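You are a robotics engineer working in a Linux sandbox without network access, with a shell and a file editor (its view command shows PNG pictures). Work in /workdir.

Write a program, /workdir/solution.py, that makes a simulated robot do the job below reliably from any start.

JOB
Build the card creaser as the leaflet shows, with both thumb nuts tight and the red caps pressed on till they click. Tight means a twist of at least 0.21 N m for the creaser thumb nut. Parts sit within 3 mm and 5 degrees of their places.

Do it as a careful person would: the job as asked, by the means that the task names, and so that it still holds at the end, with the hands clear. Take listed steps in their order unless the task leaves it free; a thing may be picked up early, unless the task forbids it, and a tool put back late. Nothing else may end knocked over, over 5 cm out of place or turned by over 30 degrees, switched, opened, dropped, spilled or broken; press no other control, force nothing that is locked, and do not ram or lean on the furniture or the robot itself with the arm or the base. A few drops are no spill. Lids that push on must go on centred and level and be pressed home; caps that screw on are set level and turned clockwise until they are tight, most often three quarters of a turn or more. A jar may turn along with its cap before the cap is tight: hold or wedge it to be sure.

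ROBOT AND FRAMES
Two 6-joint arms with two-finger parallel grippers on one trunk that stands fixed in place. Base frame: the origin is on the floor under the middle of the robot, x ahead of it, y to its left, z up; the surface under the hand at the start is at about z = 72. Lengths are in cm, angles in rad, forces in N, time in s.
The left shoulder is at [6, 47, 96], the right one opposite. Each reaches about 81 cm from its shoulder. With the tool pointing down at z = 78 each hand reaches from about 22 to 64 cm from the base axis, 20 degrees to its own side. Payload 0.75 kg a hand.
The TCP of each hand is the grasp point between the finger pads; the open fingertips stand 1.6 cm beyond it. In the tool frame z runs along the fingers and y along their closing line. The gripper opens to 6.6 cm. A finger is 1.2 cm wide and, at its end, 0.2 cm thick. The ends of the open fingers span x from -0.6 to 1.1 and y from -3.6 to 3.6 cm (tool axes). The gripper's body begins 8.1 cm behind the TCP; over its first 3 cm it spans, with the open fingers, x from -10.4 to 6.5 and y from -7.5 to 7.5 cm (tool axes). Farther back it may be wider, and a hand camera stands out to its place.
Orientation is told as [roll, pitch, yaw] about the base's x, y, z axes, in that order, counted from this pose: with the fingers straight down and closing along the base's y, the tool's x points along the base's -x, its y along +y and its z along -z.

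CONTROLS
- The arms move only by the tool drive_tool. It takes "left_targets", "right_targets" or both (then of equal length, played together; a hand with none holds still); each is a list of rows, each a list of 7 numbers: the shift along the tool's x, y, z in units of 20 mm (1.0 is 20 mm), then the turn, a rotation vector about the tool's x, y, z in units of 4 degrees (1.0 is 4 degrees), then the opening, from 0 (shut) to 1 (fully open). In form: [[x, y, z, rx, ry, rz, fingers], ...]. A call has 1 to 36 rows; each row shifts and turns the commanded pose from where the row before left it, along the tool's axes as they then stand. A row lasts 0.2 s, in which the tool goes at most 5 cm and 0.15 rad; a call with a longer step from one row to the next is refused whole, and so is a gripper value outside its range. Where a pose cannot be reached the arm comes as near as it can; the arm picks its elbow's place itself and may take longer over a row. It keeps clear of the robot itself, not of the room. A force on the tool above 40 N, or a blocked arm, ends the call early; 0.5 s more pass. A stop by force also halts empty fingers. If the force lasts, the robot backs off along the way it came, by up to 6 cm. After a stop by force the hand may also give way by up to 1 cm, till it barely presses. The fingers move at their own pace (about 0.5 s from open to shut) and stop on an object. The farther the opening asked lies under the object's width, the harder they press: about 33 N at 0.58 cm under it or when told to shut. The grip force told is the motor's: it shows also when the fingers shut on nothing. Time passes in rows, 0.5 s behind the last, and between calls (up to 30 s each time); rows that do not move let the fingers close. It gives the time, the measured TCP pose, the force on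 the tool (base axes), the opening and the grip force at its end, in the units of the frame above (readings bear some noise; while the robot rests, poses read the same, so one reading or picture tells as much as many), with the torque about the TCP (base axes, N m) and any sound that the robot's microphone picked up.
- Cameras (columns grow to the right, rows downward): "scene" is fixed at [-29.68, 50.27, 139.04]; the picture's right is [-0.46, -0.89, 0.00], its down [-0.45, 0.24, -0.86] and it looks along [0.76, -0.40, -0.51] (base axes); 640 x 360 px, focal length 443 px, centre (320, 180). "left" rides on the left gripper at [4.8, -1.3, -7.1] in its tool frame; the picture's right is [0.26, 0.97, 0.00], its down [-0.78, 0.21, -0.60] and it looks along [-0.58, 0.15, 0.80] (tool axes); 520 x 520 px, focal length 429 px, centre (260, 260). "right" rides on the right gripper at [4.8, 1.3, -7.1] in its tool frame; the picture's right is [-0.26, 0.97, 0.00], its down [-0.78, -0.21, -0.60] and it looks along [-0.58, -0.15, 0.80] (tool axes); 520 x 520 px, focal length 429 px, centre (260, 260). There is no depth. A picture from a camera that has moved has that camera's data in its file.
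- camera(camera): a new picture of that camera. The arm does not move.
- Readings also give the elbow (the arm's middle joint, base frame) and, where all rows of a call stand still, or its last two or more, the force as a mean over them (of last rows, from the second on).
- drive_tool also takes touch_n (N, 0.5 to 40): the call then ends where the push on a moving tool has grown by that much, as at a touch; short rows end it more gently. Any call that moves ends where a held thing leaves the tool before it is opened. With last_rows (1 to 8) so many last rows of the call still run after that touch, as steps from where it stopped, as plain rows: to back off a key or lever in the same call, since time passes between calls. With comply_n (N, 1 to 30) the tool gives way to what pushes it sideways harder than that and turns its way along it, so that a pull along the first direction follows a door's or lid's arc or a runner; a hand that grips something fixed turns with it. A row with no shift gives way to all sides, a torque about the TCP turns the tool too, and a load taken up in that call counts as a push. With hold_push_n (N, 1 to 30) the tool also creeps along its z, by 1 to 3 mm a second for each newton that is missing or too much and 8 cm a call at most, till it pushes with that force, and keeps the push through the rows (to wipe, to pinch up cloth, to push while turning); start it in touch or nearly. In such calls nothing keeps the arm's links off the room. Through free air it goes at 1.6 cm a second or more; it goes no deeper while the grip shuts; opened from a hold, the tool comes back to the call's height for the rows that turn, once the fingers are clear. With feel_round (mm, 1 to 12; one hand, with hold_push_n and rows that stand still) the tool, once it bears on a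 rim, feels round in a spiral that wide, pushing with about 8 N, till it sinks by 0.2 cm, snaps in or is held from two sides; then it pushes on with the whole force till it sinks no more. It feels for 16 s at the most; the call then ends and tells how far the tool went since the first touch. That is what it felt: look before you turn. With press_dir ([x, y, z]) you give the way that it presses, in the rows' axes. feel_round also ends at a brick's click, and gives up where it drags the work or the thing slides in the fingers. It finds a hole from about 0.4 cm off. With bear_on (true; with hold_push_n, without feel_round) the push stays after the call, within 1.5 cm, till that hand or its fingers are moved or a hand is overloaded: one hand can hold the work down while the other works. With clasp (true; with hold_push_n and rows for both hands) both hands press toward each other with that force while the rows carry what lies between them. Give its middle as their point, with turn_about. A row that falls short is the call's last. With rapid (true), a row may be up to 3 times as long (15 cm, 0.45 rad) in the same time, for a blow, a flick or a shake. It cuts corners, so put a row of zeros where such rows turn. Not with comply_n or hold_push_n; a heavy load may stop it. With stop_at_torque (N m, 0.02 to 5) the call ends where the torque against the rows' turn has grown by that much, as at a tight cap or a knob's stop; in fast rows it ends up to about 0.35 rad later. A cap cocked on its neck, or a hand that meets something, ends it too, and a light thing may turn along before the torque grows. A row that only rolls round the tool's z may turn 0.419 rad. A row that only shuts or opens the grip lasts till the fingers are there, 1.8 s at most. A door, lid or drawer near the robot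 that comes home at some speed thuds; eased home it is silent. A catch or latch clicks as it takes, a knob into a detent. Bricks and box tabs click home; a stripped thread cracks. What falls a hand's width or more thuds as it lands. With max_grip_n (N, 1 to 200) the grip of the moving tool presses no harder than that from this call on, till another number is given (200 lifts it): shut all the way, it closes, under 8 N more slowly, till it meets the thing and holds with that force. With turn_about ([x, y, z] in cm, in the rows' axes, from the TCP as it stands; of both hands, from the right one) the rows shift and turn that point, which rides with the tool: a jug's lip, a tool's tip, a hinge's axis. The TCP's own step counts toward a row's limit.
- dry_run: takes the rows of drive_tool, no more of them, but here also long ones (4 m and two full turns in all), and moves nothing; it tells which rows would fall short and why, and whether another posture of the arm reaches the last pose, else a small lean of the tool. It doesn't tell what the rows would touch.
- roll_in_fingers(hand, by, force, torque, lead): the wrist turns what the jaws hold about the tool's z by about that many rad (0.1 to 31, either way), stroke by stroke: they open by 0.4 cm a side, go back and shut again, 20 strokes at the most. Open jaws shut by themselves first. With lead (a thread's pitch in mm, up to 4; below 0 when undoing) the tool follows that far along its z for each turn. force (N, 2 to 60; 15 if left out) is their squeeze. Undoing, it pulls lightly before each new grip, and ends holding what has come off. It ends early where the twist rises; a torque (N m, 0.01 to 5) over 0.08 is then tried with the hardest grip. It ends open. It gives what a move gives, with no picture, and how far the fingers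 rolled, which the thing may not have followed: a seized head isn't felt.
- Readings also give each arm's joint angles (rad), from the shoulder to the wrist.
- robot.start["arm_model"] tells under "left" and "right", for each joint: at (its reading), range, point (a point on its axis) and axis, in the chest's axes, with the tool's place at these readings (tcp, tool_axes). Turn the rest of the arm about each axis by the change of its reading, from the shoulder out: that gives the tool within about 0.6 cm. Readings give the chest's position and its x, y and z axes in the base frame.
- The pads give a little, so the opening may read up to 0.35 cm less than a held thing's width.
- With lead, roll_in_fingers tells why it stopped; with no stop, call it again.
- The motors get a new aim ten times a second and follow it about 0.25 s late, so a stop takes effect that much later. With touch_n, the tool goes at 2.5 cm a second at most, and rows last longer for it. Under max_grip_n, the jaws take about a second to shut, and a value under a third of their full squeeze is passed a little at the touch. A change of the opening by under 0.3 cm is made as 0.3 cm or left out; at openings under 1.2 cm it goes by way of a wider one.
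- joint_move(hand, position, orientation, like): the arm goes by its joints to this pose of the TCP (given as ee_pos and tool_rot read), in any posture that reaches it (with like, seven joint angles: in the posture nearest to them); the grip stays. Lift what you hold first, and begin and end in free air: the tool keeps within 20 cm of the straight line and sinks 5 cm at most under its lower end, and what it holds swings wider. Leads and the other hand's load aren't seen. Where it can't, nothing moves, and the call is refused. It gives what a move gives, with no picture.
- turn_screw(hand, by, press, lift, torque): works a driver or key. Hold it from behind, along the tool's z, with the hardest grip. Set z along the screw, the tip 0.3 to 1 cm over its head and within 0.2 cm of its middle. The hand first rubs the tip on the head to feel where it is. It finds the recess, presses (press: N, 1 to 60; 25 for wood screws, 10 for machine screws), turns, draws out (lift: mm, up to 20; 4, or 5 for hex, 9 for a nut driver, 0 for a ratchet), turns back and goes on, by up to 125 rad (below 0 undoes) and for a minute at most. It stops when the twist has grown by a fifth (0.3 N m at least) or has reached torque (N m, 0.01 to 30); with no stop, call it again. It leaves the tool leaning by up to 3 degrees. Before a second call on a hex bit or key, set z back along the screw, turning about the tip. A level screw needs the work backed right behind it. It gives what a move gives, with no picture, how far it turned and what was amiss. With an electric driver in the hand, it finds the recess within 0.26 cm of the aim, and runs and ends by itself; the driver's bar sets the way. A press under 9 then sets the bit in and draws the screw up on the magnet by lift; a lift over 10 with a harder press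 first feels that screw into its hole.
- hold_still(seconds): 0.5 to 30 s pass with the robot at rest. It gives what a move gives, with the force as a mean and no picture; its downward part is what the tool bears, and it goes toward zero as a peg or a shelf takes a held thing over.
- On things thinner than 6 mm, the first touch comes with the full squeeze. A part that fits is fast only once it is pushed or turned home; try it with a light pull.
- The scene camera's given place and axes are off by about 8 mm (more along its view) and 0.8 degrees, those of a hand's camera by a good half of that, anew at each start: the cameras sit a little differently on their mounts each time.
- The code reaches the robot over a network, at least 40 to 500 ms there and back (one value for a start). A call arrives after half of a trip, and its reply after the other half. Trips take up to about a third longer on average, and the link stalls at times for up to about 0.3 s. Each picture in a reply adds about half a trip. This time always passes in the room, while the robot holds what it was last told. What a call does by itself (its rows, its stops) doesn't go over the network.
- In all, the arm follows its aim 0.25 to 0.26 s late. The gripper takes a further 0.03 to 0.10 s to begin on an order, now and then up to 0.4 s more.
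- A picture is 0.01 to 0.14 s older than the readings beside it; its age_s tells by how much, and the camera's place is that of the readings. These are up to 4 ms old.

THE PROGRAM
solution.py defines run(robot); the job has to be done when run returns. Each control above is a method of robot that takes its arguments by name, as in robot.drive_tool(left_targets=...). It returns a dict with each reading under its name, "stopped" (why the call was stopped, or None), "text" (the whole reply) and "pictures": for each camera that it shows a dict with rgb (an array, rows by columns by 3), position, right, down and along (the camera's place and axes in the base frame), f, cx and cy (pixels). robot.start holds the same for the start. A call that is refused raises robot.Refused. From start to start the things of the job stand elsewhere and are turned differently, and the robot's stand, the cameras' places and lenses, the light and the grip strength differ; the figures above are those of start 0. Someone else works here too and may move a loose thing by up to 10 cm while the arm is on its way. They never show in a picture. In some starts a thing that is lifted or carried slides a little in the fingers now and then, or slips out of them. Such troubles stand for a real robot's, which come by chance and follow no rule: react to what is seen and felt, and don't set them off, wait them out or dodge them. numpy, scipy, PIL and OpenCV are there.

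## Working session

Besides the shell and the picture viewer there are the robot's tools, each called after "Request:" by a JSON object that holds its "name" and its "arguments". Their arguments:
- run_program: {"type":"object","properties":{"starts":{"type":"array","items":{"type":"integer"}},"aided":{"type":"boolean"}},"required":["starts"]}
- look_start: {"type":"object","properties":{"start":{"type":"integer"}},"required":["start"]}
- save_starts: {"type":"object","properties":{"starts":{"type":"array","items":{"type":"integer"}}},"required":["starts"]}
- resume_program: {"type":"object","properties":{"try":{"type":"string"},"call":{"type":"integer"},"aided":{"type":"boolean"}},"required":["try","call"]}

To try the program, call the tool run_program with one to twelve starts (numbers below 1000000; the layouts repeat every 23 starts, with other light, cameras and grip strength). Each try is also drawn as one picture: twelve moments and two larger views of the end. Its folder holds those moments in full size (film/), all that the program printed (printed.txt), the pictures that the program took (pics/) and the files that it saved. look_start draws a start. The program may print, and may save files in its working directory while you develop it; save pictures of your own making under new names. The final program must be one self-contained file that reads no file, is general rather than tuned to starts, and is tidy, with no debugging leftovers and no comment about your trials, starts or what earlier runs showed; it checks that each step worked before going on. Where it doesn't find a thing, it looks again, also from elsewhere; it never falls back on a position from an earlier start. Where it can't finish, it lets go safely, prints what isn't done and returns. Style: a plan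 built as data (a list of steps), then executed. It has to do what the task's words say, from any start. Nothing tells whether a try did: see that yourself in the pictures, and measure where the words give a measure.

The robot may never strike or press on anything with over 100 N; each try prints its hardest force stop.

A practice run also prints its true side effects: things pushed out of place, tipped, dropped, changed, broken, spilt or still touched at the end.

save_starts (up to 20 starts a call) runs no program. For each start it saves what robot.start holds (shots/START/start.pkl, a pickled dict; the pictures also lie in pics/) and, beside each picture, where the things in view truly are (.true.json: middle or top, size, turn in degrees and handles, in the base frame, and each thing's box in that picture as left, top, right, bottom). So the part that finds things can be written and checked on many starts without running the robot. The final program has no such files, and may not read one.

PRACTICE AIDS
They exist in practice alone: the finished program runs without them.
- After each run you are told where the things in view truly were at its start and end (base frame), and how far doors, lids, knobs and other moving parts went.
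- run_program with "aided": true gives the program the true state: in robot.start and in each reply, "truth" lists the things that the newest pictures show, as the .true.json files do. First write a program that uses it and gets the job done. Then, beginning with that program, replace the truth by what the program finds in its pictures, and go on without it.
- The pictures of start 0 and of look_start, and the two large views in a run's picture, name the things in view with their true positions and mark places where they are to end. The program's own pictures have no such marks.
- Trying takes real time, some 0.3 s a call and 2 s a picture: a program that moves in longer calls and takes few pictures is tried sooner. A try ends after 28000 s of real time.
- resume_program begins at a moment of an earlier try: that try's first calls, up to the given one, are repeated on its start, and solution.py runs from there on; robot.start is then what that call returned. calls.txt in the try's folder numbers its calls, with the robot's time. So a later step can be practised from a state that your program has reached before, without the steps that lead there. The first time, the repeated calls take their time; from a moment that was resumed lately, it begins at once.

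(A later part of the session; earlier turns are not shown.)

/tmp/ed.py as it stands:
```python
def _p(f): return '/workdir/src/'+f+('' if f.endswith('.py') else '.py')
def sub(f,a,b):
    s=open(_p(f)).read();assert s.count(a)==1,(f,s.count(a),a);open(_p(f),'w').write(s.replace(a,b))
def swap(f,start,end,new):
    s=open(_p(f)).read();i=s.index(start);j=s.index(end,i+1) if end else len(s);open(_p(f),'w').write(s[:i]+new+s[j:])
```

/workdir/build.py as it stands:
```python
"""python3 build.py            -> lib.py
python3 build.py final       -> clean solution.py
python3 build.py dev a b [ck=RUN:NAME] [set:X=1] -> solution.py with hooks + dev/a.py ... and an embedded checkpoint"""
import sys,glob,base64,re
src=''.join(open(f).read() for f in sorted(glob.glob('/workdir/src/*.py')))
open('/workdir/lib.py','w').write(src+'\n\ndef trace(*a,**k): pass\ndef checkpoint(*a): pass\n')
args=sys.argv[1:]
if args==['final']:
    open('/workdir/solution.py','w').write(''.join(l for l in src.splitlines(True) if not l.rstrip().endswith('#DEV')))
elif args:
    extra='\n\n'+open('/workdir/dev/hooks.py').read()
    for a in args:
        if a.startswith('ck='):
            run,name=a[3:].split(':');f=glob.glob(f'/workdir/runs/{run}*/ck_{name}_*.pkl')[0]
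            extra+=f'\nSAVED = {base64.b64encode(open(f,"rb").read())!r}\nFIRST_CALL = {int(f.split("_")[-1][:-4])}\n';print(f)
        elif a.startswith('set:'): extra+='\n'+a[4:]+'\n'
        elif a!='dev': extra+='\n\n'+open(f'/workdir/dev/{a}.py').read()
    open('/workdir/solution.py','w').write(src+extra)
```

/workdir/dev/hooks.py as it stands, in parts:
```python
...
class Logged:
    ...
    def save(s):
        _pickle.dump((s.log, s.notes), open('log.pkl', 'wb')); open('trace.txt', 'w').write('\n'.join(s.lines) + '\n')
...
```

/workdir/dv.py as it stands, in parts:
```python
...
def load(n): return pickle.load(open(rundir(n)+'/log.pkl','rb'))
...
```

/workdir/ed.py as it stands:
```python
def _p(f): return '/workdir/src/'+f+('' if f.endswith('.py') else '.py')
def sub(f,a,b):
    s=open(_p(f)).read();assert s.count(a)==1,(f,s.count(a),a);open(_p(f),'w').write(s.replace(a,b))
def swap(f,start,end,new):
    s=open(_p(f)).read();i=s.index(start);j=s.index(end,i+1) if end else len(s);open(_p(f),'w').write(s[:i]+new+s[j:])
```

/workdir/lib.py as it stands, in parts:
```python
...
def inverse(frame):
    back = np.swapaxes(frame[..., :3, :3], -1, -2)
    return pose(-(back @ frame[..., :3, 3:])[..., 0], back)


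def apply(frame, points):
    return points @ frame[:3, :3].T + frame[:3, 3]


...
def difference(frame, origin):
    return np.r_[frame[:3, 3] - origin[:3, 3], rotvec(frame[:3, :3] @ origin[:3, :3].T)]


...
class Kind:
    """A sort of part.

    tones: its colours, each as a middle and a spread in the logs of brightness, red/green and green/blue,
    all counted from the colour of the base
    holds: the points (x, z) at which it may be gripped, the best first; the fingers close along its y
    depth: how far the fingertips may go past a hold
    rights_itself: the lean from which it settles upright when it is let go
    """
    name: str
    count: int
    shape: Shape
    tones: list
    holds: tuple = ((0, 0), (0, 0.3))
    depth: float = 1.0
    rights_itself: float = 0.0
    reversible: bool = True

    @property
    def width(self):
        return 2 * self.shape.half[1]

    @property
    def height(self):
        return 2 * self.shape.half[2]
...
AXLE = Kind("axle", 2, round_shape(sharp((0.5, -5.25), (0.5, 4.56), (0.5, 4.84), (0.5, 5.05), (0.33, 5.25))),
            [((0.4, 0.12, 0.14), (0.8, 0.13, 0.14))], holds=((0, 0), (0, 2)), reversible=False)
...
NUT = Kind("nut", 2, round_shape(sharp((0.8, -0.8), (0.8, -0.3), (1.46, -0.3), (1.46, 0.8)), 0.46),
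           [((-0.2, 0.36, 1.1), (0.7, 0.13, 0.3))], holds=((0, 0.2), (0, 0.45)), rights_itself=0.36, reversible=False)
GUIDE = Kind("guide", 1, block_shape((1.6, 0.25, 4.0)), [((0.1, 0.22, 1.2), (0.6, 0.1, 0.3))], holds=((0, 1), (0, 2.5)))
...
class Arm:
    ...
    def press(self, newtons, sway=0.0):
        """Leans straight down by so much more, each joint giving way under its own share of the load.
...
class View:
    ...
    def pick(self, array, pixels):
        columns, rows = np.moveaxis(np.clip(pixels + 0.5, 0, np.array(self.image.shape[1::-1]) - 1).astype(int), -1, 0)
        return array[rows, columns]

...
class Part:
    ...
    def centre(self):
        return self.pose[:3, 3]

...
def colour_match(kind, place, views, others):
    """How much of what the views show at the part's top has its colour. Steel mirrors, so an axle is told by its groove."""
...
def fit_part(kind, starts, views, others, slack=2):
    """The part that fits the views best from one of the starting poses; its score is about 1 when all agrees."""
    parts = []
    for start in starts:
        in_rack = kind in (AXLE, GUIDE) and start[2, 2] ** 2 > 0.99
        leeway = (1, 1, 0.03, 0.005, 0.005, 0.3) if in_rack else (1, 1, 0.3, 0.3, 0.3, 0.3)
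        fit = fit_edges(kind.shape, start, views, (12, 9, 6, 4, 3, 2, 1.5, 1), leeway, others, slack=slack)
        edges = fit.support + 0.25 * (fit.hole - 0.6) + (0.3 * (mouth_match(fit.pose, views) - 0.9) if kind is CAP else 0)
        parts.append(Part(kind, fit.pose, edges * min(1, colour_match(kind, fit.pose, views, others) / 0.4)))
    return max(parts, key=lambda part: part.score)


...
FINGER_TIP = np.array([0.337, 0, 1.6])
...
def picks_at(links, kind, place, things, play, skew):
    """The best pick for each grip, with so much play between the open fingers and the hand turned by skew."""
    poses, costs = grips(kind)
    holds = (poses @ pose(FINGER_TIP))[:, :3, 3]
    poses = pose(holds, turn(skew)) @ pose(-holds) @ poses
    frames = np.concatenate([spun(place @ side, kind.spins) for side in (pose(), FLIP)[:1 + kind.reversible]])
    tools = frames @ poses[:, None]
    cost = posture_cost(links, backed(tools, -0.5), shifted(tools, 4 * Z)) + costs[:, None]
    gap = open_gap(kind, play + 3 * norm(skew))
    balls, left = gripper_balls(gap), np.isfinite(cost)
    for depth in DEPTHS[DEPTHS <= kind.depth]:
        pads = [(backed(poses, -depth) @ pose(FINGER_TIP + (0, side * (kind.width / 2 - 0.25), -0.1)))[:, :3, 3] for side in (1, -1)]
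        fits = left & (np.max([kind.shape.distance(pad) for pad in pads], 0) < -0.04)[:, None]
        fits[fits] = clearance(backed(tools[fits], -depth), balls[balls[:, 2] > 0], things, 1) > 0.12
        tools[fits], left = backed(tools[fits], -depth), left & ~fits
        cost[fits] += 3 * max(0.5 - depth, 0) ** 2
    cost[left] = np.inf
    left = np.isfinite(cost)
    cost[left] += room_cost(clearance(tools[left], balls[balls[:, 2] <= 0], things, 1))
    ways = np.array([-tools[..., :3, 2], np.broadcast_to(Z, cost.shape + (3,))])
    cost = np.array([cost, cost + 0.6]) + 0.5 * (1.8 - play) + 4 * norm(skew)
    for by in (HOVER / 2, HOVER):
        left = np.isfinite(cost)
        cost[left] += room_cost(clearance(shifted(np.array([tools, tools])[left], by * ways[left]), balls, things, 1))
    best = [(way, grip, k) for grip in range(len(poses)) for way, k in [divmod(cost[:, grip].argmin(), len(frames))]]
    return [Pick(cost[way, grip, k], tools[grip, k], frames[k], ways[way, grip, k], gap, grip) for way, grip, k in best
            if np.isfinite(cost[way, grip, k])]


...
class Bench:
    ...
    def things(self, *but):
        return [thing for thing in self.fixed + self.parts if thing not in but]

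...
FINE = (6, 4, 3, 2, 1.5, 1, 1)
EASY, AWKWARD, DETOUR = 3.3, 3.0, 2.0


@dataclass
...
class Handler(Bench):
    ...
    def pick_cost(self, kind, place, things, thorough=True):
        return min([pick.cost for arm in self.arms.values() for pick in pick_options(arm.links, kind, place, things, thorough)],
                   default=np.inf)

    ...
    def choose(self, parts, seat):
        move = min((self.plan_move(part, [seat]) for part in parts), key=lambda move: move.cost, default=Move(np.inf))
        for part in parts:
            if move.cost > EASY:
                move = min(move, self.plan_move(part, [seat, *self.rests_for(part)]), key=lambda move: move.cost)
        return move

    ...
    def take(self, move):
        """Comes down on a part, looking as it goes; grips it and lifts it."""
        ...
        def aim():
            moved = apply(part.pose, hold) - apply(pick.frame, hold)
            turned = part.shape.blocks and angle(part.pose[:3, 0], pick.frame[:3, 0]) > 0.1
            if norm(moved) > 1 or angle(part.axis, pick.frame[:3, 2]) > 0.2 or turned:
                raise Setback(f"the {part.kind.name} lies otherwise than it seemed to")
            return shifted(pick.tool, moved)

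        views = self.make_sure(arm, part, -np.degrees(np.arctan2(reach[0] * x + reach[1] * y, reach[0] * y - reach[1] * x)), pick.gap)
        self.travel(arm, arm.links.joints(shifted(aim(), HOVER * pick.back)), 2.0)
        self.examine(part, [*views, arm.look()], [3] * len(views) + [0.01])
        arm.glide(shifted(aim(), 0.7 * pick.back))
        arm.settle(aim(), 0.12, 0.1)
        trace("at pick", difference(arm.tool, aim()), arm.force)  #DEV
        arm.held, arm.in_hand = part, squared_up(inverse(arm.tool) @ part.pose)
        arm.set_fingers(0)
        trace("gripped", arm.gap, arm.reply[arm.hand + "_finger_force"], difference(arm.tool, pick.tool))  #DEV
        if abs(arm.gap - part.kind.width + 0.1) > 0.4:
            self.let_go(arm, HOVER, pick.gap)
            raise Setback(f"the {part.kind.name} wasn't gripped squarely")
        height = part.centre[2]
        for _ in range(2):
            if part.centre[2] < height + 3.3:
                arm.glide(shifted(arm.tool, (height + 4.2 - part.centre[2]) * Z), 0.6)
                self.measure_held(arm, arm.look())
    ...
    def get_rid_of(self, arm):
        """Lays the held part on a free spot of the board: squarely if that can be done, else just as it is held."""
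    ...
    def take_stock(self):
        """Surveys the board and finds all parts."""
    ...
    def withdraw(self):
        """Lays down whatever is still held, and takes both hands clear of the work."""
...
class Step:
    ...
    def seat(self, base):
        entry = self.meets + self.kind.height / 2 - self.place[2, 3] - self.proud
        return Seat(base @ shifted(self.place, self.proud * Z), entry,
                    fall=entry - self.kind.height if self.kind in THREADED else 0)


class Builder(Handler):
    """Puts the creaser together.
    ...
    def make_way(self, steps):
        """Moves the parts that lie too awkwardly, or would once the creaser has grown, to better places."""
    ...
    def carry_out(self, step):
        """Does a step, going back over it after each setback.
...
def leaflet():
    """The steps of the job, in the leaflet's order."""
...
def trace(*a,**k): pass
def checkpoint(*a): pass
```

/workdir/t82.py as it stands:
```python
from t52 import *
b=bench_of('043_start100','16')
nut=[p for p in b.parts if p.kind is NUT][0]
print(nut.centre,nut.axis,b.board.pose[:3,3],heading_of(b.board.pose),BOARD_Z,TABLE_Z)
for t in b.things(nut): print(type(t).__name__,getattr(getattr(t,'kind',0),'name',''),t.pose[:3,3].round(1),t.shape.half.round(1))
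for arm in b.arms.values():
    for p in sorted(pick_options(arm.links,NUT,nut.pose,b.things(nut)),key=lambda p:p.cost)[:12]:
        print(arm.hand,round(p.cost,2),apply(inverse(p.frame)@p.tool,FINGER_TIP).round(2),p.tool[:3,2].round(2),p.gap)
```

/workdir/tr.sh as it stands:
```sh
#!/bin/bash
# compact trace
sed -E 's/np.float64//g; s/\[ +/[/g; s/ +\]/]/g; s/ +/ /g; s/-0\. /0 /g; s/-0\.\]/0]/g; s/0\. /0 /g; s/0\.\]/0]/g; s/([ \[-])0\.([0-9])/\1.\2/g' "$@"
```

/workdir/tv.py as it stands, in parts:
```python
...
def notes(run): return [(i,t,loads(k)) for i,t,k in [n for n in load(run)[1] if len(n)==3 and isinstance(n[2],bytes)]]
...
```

```bash
cd /workdir; cat src/e_arm.py
```

```text
# ---------------------------------------------------------------- driving an arm

ROW_SHIFT, ROW_TURN, CALL_ROWS = 2.0, np.radians(4), 36


def picture_pose(picture):
    axes = np.array([picture["right"], picture["down"], picture["along"]]).T
    return pose(picture["position"], Rotation.from_matrix(axes).as_matrix())


def between(start, end, count):
    """Evenly spaced poses on the straight way from start to end."""
    change, shares = difference(end, start), np.linspace(0, 1, count)[:, None]
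    return pose(start[:3, 3] + shares * change[:3], turn(shares * change[3:]) @ start[:3, :3])


def steps_of(poses):
    """Shift and turn from each pose to the next, in the axes of the former."""
    steps = inverse(poses[:-1]) @ poses[1:]
    return steps[:, :3, 3], rotvec(steps[:, :3, :3])


class Arm:
    """One arm, worked in true joints: the motors' readings plus an offset that calibration finds.

    A soft joint stays behind its command by its sag, and by its play against the way it last moved;
    at rest it slowly creeps out of that play. Commands lead the wanted joints by as much.
    """
    CREEP_SECONDS = 40
    FINE_JOINTS = [1, 3, 4, 5]
    STIFFNESS = np.array([250, 250, 250, 75, 75, 30])

    def __init__(self, robot, hand):
        self.robot, self.hand = robot, hand
        self.links = Links(robot.start["arm_model"][hand], robot.start["chest position"])
        self.offset, self.sag, self.lead = np.zeros((3, 6))
        self.reply, self.opening, self.touching, self.snapped = robot.start, OPEN_GAP, False, False
        self.held, self.in_hand = None, None
        self.wait(1.5)
        self.command = self.read
        self.given_mount = inverse(self.tool) @ picture_pose(robot.camera(camera=hand)["pictures"][hand])
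        self.mount = self.given_mount

    def note(self, reply):
        self.lead = self.lead * np.exp((self.reply["clock"] - reply["clock"]) / self.CREEP_SECONDS)
        self.reply = reply
        self.read = self.links.from_readings(reply[self.hand + "_joint angles"], reply[self.hand + "_ee_pos"])
        self.gap = reply[self.hand + "_finger_gap"]
        self.force, self.twist = np.array(reply[self.hand + "_contact_force"]), reply[self.hand + "_torque"][2]
        self.snapped |= "snap" in str(reply.get("heard")) or "click" in str(reply.get("heard"))
        if self.held is not None:
            self.held.pose = self.tool @ self.in_hand

    @property
    def joints(self):
        return self.read + self.offset

    @property
    def tool(self):
        return self.links.tool(self.joints)

    @property
    def play(self):
        reach = norm((self.tool[:3, 3] - self.links.shoulder)[:2])
        return np.array([3.0, 0.23 * reach, 6.0, 2.2, 2.6, 2.5]) * 1e-3

    @property
    def balls(self):
        """Balls round the gripper and what it holds."""
        balls = gripper_balls(round(max(self.gap, self.opening), 1))
        return balls if self.held is None else np.vstack([balls, part_balls(self.held.kind, self.in_hand)])

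    def wait(self, seconds):
        self.note(self.robot.hold_still(seconds=seconds))

    def send(self, commands, **options):
        """Plays one row for each commanded posture."""
        shifts, turns = steps_of(self.links.tool(np.vstack([self.command, commands])))
        rows = np.c_[shifts / ROW_SHIFT, turns / ROW_TURN, np.full(len(shifts), np.clip(self.opening / OPEN_GAP, 0, 1))]
        try:
            self.note(self.robot.drive_tool(**{self.hand + "_targets": rows.tolist()}, **options))
        except self.robot.Refused as refusal:
            raise Setback(f"the robot refused a move ({refusal})") from refusal
        cut_short = bool(self.reply["stopped"]) or any("out of reach" in key for key in self.reply)
        self.command, self.lead = (self.read, np.zeros(6)) if cut_short else (commands[-1], self.lead)
        if self.held is not None and self.gap < 0.15:
            lost, self.held = self.held, None
            lost.score, self.opening = 0, min(lost.kind.width + 0.8, OPEN_GAP)
            raise Setback(f"the {lost.kind.name} isn't in the fingers")
        if cut_short and not options:
            raise Setback(f"the {self.hand} arm was stopped on its way")

    def follow(self, path, speed, **options):
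        """Moves through postures, the first being the present one, easing in and out at up to speed cm a row."""
        if not self.touching:
            self.sag = self.command - (path[0] - self.offset) - self.lead * self.play
        leads = np.array(list(itertools.accumulate(
            np.diff(path, axis=0), lambda lead, step: np.clip(lead + step / 1e-3, -1, 1), initial=self.lead)))
        commands = np.vstack([self.command, path - self.offset + self.sag + leads * self.play])
        shifts, turns = steps_of(self.links.tool(commands))
        way = np.r_[0, np.cumsum(np.maximum(np.linalg.norm(shifts, axis=1), 27 * np.linalg.norm(turns, axis=1)) + 1e-9)]
        count = int(1.6 * way[-1] / speed) + 2
        calls = -(-count // (CALL_ROWS - 1))
        ease = (1 - np.cos(np.linspace(0, np.pi, -(-count // calls) + 1))) / 2
        for call in range(calls):
            marks = (call + np.r_[ease[1:], 1]) / calls * way[-1]
            self.send(np.stack([np.interp(marks, way, column) for column in commands.T], 1), **options)
            if self.reply["stopped"]:
                return
        self.lead = leads[-1]

    def glide(self, goal, speed=0.8):
        """Moves the tool straight to a pose. A turn too small to be made reliably is left out."""
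        start = self.tool
        if norm(difference(goal, start)[3:]) < 0.009:
            start = pose(start[:3, 3], goal[:3, :3])
        self.follow(self.links.joints(between(start, goal, 25)), speed)

    def nudge(self, goal, speed=0.3):
        """A short move to a pose's place and heading by the shoulder's lift and the wrist, which is steadier than by all joints."""
        change, wanted = np.zeros(6), [0, 1, 2, 5]
        change[self.FINE_JOINTS] = np.linalg.solve(self.links.jacobian(self.joints)[np.ix_(wanted, self.FINE_JOINTS)],
                                                   difference(goal, self.tool)[wanted])
        self.follow(np.linspace(self.joints, self.joints + change, 8), speed)

    def settle(self, goal, sideways, upward, heading=0.03, tries=4):
        """Brings the tool to a pose, to within so much."""
        for _ in range(tries):
            miss = difference(goal, self.tool)
            if norm(miss[:2]) > 0.4 or abs(miss[2]) > 1 or norm(miss[3:5]) > 0.025:
                self.glide(goal, 0.5)
            elif norm(miss[:2]) > sideways or abs(miss[2]) > upward or abs(miss[5]) > heading:
                self.nudge(goal)

    def press(self, newtons, sway=0.0):
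        """Leans straight down by so much more, each joint giving way under its own share of the load.

        With sway it then leans that hard to all sides in turn, twice round, to work loose what sticks.
        """
        forces = np.linspace(0 * Z, -newtons * Z, int(abs(newtons) / 1.5) + 3)[1:]
        round_trip = forces[-1] + sway * np.tile(circle(0, 1, 0.75)[0], (2 * bool(sway), 1))
        forces = np.vstack([forces, round_trip, forces[-1], forces[-1]])
        self.send(self.command + forces @ self.links.jacobian(self.joints)[:3] / 100 / self.STIFFNESS)

    def set_fingers(self, opening):
        self.opening = opening
        self.send(np.tile(self.command, (2, 1)))

    def look(self):
        self.wait(0.5)
        return View(self.robot.camera(camera=self.hand)["pictures"][self.hand], self)
```

```bash
cd /workdir; export OMP_NUM_THREADS=1; for s in runs/043_start* runs/041_start*; do ./tr.sh $s/trace.txt | grep -B1 "at pick" | grep -v "^--" | paste - - | sed "s|^|${s:5} |"; done > /tmp/picks.txt; python3 - <<'E'
import re,numpy as np
R=[]
for l in open('/tmp/picks.txt'):
    m=re.findall(r'\[([^\]]*)\]',l)
    f=np.array(m[-1].split(),float);d=np.array(m[-2].split(),float)
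    R.append((f[2],l.split()[0],l.split()[1],l.split()[4],f,d[:3]))
R.sort(key=lambda r:-r[0]);print(len(R),np.percentile([r[0] for r in R],[5,50,90,97]))
for r in R[:12]: print(r[1:])
E
python3 - <<'E'
from t52 import *
L,_=load('043_start96')
for i in range(1029,1040):
    c=L[i]
    if 'right_ee_pos' in c[2]: print(i,c[0],np.round(c[2]['right_ee_pos'],2),c[2]['right_contact_force'],c[2]['right_finger_gap'])
for i,t,k in notes('043_start96'):
    if 1020<i<1030 and 'pose' in k: print(i,t,k['pose'][:3,3],k['pose'][:3,2])
E
python3 tv.py 043_start96 1026:1.5 1029:1.5
```

```text
516 [-3.3    1.3    2.6    3.655]
('043_start96', '1029', 'cap', array([-6.2, -2.5, 23. ]), array([-0.05,  0.03,  0.02]))
('041_start60', '183', 'wheel', array([-6.3,  4.7, 19.9]), array([-0.1 ,  0.04,  0.03]))
('043_start102', '178', 'wheel', array([0.3, 0.4, 8.1]), array([-0.06,  0.06, -0.05]))
('043_start96', '384', 'ring', array([ 2.1, -0.9,  7.9]), array([ 0.09, -0.09,  0.19]))
('041_start66', '237', 'ring', array([-5.1, -3.1,  7.8]), array([-0.21,  0.25,  0.04]))
('043_start96', '211', 'ring', array([-0.6,  0. ,  5.5]), array([-0.04, -0.04, -0.04]))
('041_start58', '1209', 'cap', array([-0.9, -0.8,  5.2]), array([-0.03,  0.  ,  0.  ]))
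('041_start69', '401', 'ring', array([2.4, 1.9, 4.7]), array([ 0.09,  0.07, -0.09]))
('043_start98', '499', 'ring', array([-4.4, -3.2,  4.4]), array([-0.07,  0.07, -0.01]))
('041_start61', '758', 'bridge', array([-3.6, -3. ,  4.3]), array([ 0.08,  0.01, -0.12]))
('043_start95', '569', 'ring', array([ 1.1, -0.4,  3.9]), array([ 0.  ,  0.03, -0.07]))
('041_start64', '523', 'wheel', array([ 1.5, -1.1,  3.9]), array([-0.03,  0.02, -0.08]))
1030 drive_tool [ 29.03 -32.07  75.76] [0.2, 0.8, 1.9] 3.74
1031 drive_tool [ 28.89 -32.04  75.02] [-1.3, -2.3, 8.8] 3.76
1032 drive_tool [ 28.93 -32.03  75.01] [-1.5, -2.3, 15.9] 3.84
1033 drive_tool [ 28.94 -32.02  75.01] [-1.9, -3.4, 20.0] 3.86
1034 drive_tool [ 29.05 -31.96  75.  ] [-6.2, -2.5, 23.0] 3.86
1035 drive_tool [ 29.04 -32.01  75.02] [-0.9, 0.5, 0.5] 3.08
1036 drive_tool [ 28.64 -44.46 103.67] [0.6, -0.2, -3.4] 1.84
1037 drive_tool [ 28.68 -44.48 103.8 ] [1.5, 0.8, -1.3] 1.84
1038 hold_still [ 28.69 -44.48 103.82] [0.8, 0.9, -1.6] 1.84
1023 examine [ 29.28  -31.586  73.92 ] [ 0.057 -0.058  0.997]
1026 rethink [ 29.321 -31.598  73.934] [ 0.001 -0.005  1.   ]
1029 examine [ 29.313 -31.673  73.999] [ 0.004 -0.016  1.   ]
```

View /workdir/v/a.png

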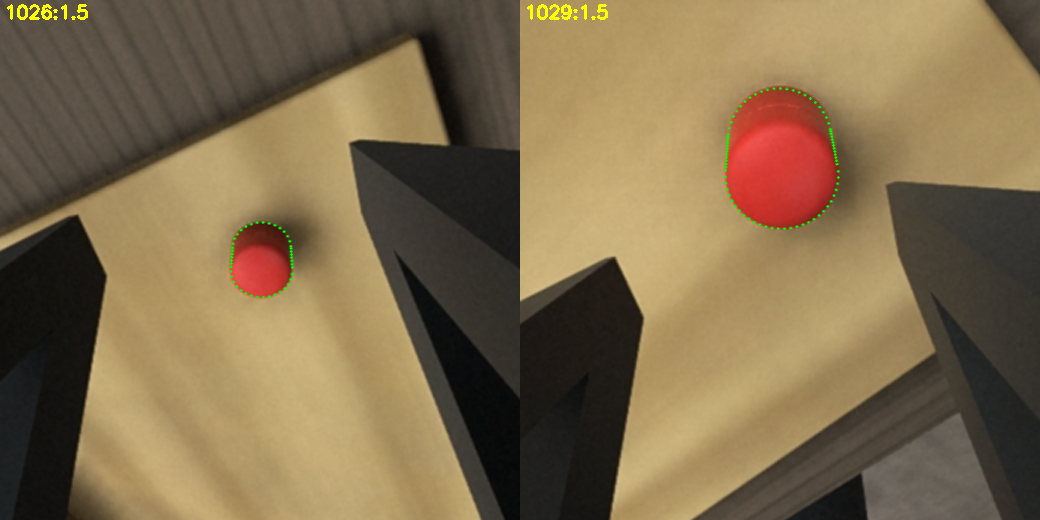

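```bash
cd /workdir; export OMP_NUM_THREADS=1; cat > /tmp/e90.py <<'E'
from ed import *
sub('c_parts','''    depth: how far the fingertips may go past a hold
''','''    depth: how far the fingertips may go past a hold
    firm_depth: how far they should go for a firm grip
''')
sub('c_parts','''    depth: float = 1.0
''','''    depth: float = 1.0
    firm_depth: float = 0.5
''')
sub('c_parts','''holds=((0, 0.2), (0, 0.45)), rights_itself=0.36, reversible=False)''','''holds=((0, 0.2), (0, 0.45)), firm_depth=0.8, rights_itself=0.36, reversible=False)''')
sub('i_plan','3 * max(0.5 - depth, 0) ** 2','3 * max(kind.firm_depth - depth, 0) ** 2')
sub('n_handle','''        trace("at pick", difference(arm.tool, aim()), arm.force)  #DEV
''','''        trace("at pick", difference(arm.tool, aim()), arm.force)  #DEV
        if arm.force[2] > BEARS_DOWN:
            arm.press(-arm.force[2])
''')
sub('n_handle','''EASY, AWKWARD, DETOUR = 3.3, 3.0, 2.0
''','''EASY, AWKWARD, DETOUR = 3.3, 3.0, 2.0
BEARS_DOWN = 7.0
''')
sub('h_find','''        parts.append(Part(kind, fit.pose, edges * min(1, colour_match(kind, fit.pose, views, others) / 0.4)))''','''        colour = min(1, colour_match(kind, fit.pose, views, others) / 0.4)
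        parts.append(Part(kind, fit.pose, edges * (colour if kind is AXLE else colour ** 0.5)))''')
E
cd /tmp && python3 e90.py && cd /workdir && python3 build.py && cat t70.py | head -30; cat t71.py | head -30
```

```text
"""find_parts on recorded survey views vs. the checkpoint's parts"""
from t52 import *
from multiprocessing import Pool
import time
def one(run):
    lib.trace=lambda *a,**k:0
    f=sorted(glob.glob(rundir(run)+'/ck_stock_*.pkl'))[0];n=int(f.split('_')[-1][:-4])
    b=bench_of(run,'stock');old=list(b.parts);L,_=load(run)
    calls=[i for i in range(n+1) if L[i][0]=='camera'][2:][-24:]
    V=[view_at(run,i,b) for i in calls];b.parts=[];t=time.time();out=[];D=[]
    b.survey=lambda:V;b.views_of=lambda *a:[]
    def rethink(p,v):
        D.append((p.kind.name,round(float(p.score),2),any(norm(q.centre-p.centre)<.6 for q in old)));return p
    b.rethink=rethink;b.take_stock()
    for p in old:
        q=min([q for q in b.parts if q.kind is p.kind],key=lambda q:norm(q.centre-p.centre),default=None)
        if q is None or norm(q.centre-p.centre)>.4 or abs(q.axis@p.axis)<.95: out.append((p.kind.name,p.centre.round(1).tolist(),round(p.score,2),q and (q.centre.round(1).tolist(),round(q.score,2))))
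    return run[-2:],len(old),len(b.parts),round(time.time()-t),out,D
if __name__=='__main__':
  with Pool(2) as p:
    for r in p.imap(one,sys.argv[1:]): print(*r,flush=True)
from t52 import *
from multiprocessing import Pool
def sim(run):
    lib.trace=lambda *a,**k:0
    b=bench_of(run,'way');out=[];b.tried=[]
    for step in leaflet()[:-1]:
        for tr in range(4):
            parts=[p for p in b.parts if p.kind is step.kind]
            if not parts: out.append(step.kind.name+':NONE');part=None;break
            m=b.choose(parts,step.seat(b.creaser.pose))
            if not np.isfinite(m.cost):
                out.append(f'{step.kind.name}:INF{[(p.centre.round().tolist(),round(b.plan_shove(p,())[0],1)) for p in parts]}');part=parts[0];break
            part=m.part;g=inverse(m.pick.frame)@m.pick.tool
            o=[(seat_options(m.arm.links,step.kind,s,g[None],b.things(part))[0][0]+s.work_left,s) for s in m.seats];c,s=min(o,key=lambda o:o[0])
            if m.cost>3.5 or not np.isfinite(c): out.append(f'{step.kind.name}{part.centre[:2].round().astype(int).tolist()}:{m.pick.cost:.1f}+{c:.1f}'+('' if s.entry else '>rest'))
            if s.entry: break
            part.pose=s.pose
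        if part: b.parts.remove(part)
        b.creaser.shape=b.creaser.shape.joined(step.kind.shape,step.place)
    return run[-2:]+' '+' '.join(out)
if __name__=='__main__':
    with Pool(2) as p:
        for r in p.imap(sim,sorted(os.path.basename(r) for r in glob.glob('runs/042_*'))): print(r,flush=True)
```

```bash
cd /workdir; export OMP_NUM_THREADS=1; sed -i "s/if L\[i\]\[0\]=='camera'\]\[2:\]\[-24:\]/if L[i][0]=='camera' and i<=82][2:][-24:]/; s/return run\[-2:\]/return run[-3:]/" t70.py; time python3 t70.py $(ls runs | grep 043_) 2>&1 | cut -c1-330; python3 t82.py | tail -8
```

```text
100 20 20 28 [] [('ring', 0.78, True), ('ring', 0.78, True), ('sleeve', 0.69, True)]
101 20 20 11 [] [('cap', 0.8, True)]
102 20 20 6 [] []
103 20 20 27 [] [('ring', 0.77, True), ('nut', 0.74, True)]
108 20 20 31 [('sleeve', [37.8, -31.2, 73.0], np.float64(0.63), ([37.8, -31.3, 72.6], np.float64(0.48)))] [('ring', 0.75, True), ('nut', 0.75, True), ('sleeve', 0.48, True)]
t93 20 20 17 [] [('nut', 0.79, True), ('sleeve', 0.69, True)]
t94 19 20 10 [] [('wheel', 0.77, True), ('ring', 0.59, False)]
t95 20 20 6 [] []
t96 20 20 6 [] []
t97 20 20 14 [] [('nut', 0.74, True)]
t98 20 20 10 [] [('wheel', 0.79, True), ('wheel', 0.71, True)]
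t99 20 20 15 [] [('ring', 0.78, True)]
right 3.64 [ 0.35 -0.12 -0.39] [ 0.43 -0.29 -0.86] 4.4
right 3.91 [ 0.17 -0.09 -0.01] [ 0.37 -0.09 -0.93] 4.4
right 4.15 [ 0.5  -0.17 -0.4 ] [ 0.43 -0.29 -0.86] 4.4
right 4.22 [-0.5   0.17 -0.4 ] [ 0.43 -0.29 -0.86] 4.4
right 4.39 [-0.35  0.12 -0.39] [ 0.43 -0.29 -0.86] 4.4
right 4.46 [ 0.07 -0.04  0.02] [ 0.37 -0.09 -0.93] 4.4
right 4.6 [-0.17  0.09 -0.01] [ 0.33 -0.18 -0.93] 4.4
right 5.05 [-0.07  0.04  0.02] [ 0.33 -0.18 -0.93] 4.4
real	1m43.230s
user	3m7.525s
sys	0m2.728s
```

```bash
cd /workdir; export OMP_NUM_THREADS=1; cat build.py; ls dev* x* src/x* 2>/dev/null; cat $(ls x14* dev/x14* src/x14* 2>/dev/null); cat >> t82.py <<'E'
b.tried=[];st=[s for s in leaflet() if s.name=='right nut'][0]
m=b.choose([nut],st.seat(b.creaser.pose));print(m.cost,m.pick.cost,apply(inverse(m.pick.frame)@m.pick.tool,FINGER_TIP).round(2),len(m.seats))
E
python3 t82.py | tail -1
```

```text
"""python3 build.py            -> lib.py
python3 build.py final       -> clean solution.py
python3 build.py dev a b [ck=RUN:NAME] [set:X=1] -> solution.py with hooks + dev/a.py ... and an embedded checkpoint"""
import sys,glob,base64,re
src=''.join(open(f).read() for f in sorted(glob.glob('/workdir/src/*.py')))
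open('/workdir/lib.py','w').write(src+'\n\ndef trace(*a,**k): pass\ndef checkpoint(*a): pass\n')
args=sys.argv[1:]
if args==['final']:
    open('/workdir/solution.py','w').write(''.join(l for l in src.splitlines(True) if not l.rstrip().endswith('#DEV')))
elif args:
    extra='\n\n'+open('/workdir/dev/hooks.py').read()
    for a in args:
        if a.startswith('ck='):
            run,name=a[3:].split(':');f=glob.glob(f'/workdir/runs/{run}*/ck_{name}_*.pkl')[0]
            extra+=f'\nSAVED = {base64.b64encode(open(f,"rb").read())!r}\nFIRST_CALL = {int(f.split("_")[-1][:-4])}\n';print(f)
        elif a.startswith('set:'): extra+='\n'+a[4:]+'\n'
        elif a!='dev': extra+='\n\n'+open(f'/workdir/dev/{a}.py').read()
    open('/workdir/solution.py','w').write(src+extra)
dev:
ctl.py
hooks.py
survey.py
x1.py
x10.py
x11.py
x12.py
x13.py
x14.py
x2.py
x3.py
x4.py
x5.py
x6.py
x7.py
x8.py
x9.py
def run(robot):
    robot = Logged(robot)
    try:
        steps, b = leaflet(), Builder(robot)
        b.take_stock(b.survey()); checkpoint(b, 'stock')
        b.make_way(steps); checkpoint(b, 'way')
        ghost = Thing(b.shape_with(steps[:-1]), b.creaser.pose); b.fixed.append(ghost)
        try: b.carry_out(steps[-1]); print('guide done', robot.clock)
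        except Setback as e: print('guide failed', e)
        b.fixed.remove(ghost); checkpoint(b, 'guide')
        if robot.clock < 600:
            try:
                b.tried = []
                move = b.choose([p for p in b.parts if p.kind is AXLE], steps[0].seat(b.creaser.pose))
                b.take(move); b.get_rid_of(move.arm); move.part.score = 0; trace('== laid down', move.part.centre, move.part.axis)
                other = [p for p in b.parts if p.kind is AXLE and p is not move.part][0]
                b.parts.remove(other); b.fixed.append(Thing(AXLE.shape, other.pose))
                globals()['ATTEMPTS'] = 4
                b.carry_out(steps[0]); print('axle done', robot.clock)
            except Setback as e: print('axle failed', e)
        b.withdraw()
    except Setback as e:
        print('setback', e)
    except Exception:
        _tb.print_exc(limit=-3); trace(_tb.format_exc())
    finally:
        robot.save()
3.9181551804054546 3.6389784676713735 [ 0.35 -0.12 -0.39] 1
```

```bash
cd /workdir; for s in $(ls runs | grep 042_); do echo "-- $s"; ./tr.sh runs/$s/trace.txt | awk '/laid down/{f=1} f' | grep -E "laid|search|rethink|setback|==" | head -7 | cut -c1-170; done
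```

```text
-- 042_start70
143 307s == laid down [38.16 -23.39 78.98] [0 0 1.]
152 322s search axle none
179 378s search axle .78 [51.37 18.89 73.14] [0 1. -.01]
185 394s rethink .14 [-.1 -.03 -.07 0 0 0]
185 394s search axle none
237 526s search axle none
247 552s search axle none
-- 042_start71
141 318s == laid down [30.95 .23 78.53] [.01 -.01 1.]
151 341s search axle none
179 404s search axle .84 [58.11 -19.9 72.49] [.07 -1. -.03]
186 428s rethink .13 [-.17 .16 .03 0 0 0]
186 428s search axle none
237 550s search axle .57 [57.96 -19.56 72.47] [-.06 1. .02]
244 574s rethink .14 [-.05 .16 .04 .13 .01 .05]
-- 042_start72
191 449s == laid down [47.82 -23.78 78.42] [.45 .25 .86]
200 464s search axle none
227 518s search axle .58 [49.59 -22.14 73.99] [-.8 -.52 -.3]
234 539s rethink .02 [.48 .64 -.3 -.22 .28 .2]
234 539s search axle none
285 664s search axle none
294 687s search axle none
-- 042_start73
145 326s == laid down [28.4 -9.93 78.67] [.08 .15 .99]
154 341s search axle none
181 402s search axle none
233 538s search axle none
243 565s search axle none
271 630s search axle none
323 764s search axle none
-- 042_start74
199 501s == laid down [46.47 -23.74 73.7] [-.71 .71 0]
209 522s search axle none
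236 584s search axle .64 [46.57 -24. 73.82] [-.71 .7 .03]
243 604s rethink .43 [-.05 0 -.21 .03 .04 .09]
243 604s search axle none
294 728s search axle .57 [46.67 -23.72 73.52] [-.73 .68 .08]
301 751s rethink .57 [.13 -.13 -.26 -.07 -.07 -.05]
-- 042_start75
145 312s == laid down [37.56 -30.54 78.77] [-.01 0 1.]
154 326s search axle none
181 388s search axle none
233 514s search axle none
243 540s search axle none
270 601s search axle none
322 726s search axle none
-- 042_start76
138 286s == laid down [40.63 -25.35 78.84] [.14 .09 .99]
147 300s search axle none
174 356s search axle .57 [66.08 38.72 72.63] [-.45 .89 0]
180 368s rethink .15 [.08 -.12 -.09 -.12 .14 -2.94]
180 368s search axle none
232 494s search axle .62 [38.94 -15.81 73.85] [.85 .53 -.01]
239 518s rethink .52 [.2 -.02 .02 0 0 0]
-- 042_start77
144 373s == laid down [43.29 -25.92 78.58] [.3 .17 .94]
153 390s search axle none
180 458s search axle .54 [47.33 -23.61 73.41] [.88 .48 -.05]
187 481s rethink .72 [.07 -.23 -.13 .04 -.07 .02]
187 481s == left axle inf None None 0
190 505s setback the axle isn't where it was
202 530s search axle none
-- 042_start78
142 302s == laid down [37.35 -29.1 78.85] [-.02 -.01 1.]
151 316s search axle none
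178 368s search axle none
230 495s search axle none
240 522s search axle none
267 580s search axle none
319 704s search axle none
-- 042_start79
139 330s == laid down [43.65 -23.02 78.79] [.14 .09 .99]
148 346s search axle none
175 406s search axle .59 [66.13 39.3 72.54] [-.43 .9 .02]
181 421s rethink .13 [.23 -.36 .08 -.04 .09 -3.11]
181 421s search axle none
233 559s search axle .75 [42.44 -14.85 73.29] [.83 .56 0]
240 583s rethink .27 [.14 .02 -.22 0 0 0]
-- 042_start80
141 307s == laid down [33.07 -.28 78.52] [-.01 0 1.]
150 320s search axle none
177 382s search axle none
229 510s search axle none
239 535s search axle none
266 594s search axle none
318 721s search axle none
-- 042_start85
267 627s == laid down [43.47 44.09 78.3] [.5 .01 .87]
276 642s search axle .52 [46.43 44.27 73.72] [-1. -.02 .01]
282 662s rethink .15 [-.01 -.06 .22 0 .05 -.02]
282 662s search axle none
310 719s search axle .46 [47.13 44.13 73.61] [1. .01 -.03]
316 734s rethink .13 [-.02 .07 -.04 0 .04 -.02]
316 734s search axle none
```

```bash
cd /workdir; cat > dev/x15.py <<'E'
def run(robot):
    robot = Logged(robot)
    try:
        steps, b = leaflet(), Builder(robot)
        b.take_stock(); checkpoint(b, 'stock')
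        b.make_way(steps); checkpoint(b, 'way')
        for step in steps[:2]:
            b.carry_out(step); print(step.name, 'done', robot.clock)
        checkpoint(b, 'axles')
        nut = max((p for p in b.parts if p.kind is NUT), key=lambda p: b.pick_cost(NUT, p.pose, b.things(p)))
        cost = b.pick_cost(NUT, nut.pose, b.things(nut))
        print('hardest nut', round(cost, 2))
        if cost > 2.5:
            b.tried = []
            move = b.choose([nut], steps[-4].seat(b.creaser.pose))
            trace('== nut', move.cost)
            if np.isfinite(move.cost):
                b.take(move); b.get_rid_of(move.arm); print('nut moved', nut.centre.round(1))
        b.withdraw()
    except Setback as e:
        print('setback', e)
    except Exception:
        _tb.print_exc(limit=-3); trace(_tb.format_exc())
    finally:
        robot.save()
E
cat dev/x5.py; python3 build.py dev x15
```

```text
_run = run
def run(robot):
    robot = Logged(robot)
    try:
        if not SAVED: return _run(robot)
        b = restore(); steps = leaflet(); b.fitted = steps[:len(b.fitted)]
        for step in steps[len(b.fitted):STOP]:
            checkpoint(b, len(b.fitted))
            b.carry_out(step)
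        checkpoint(b, len(b.fitted)); b.withdraw()
    except Setback as e:
        print('setback', e)
    except Exception:
        _tb.print_exc(limit=-3); trace(_tb.format_exc())
    finally:
        robot.save()
STOP = 99
```

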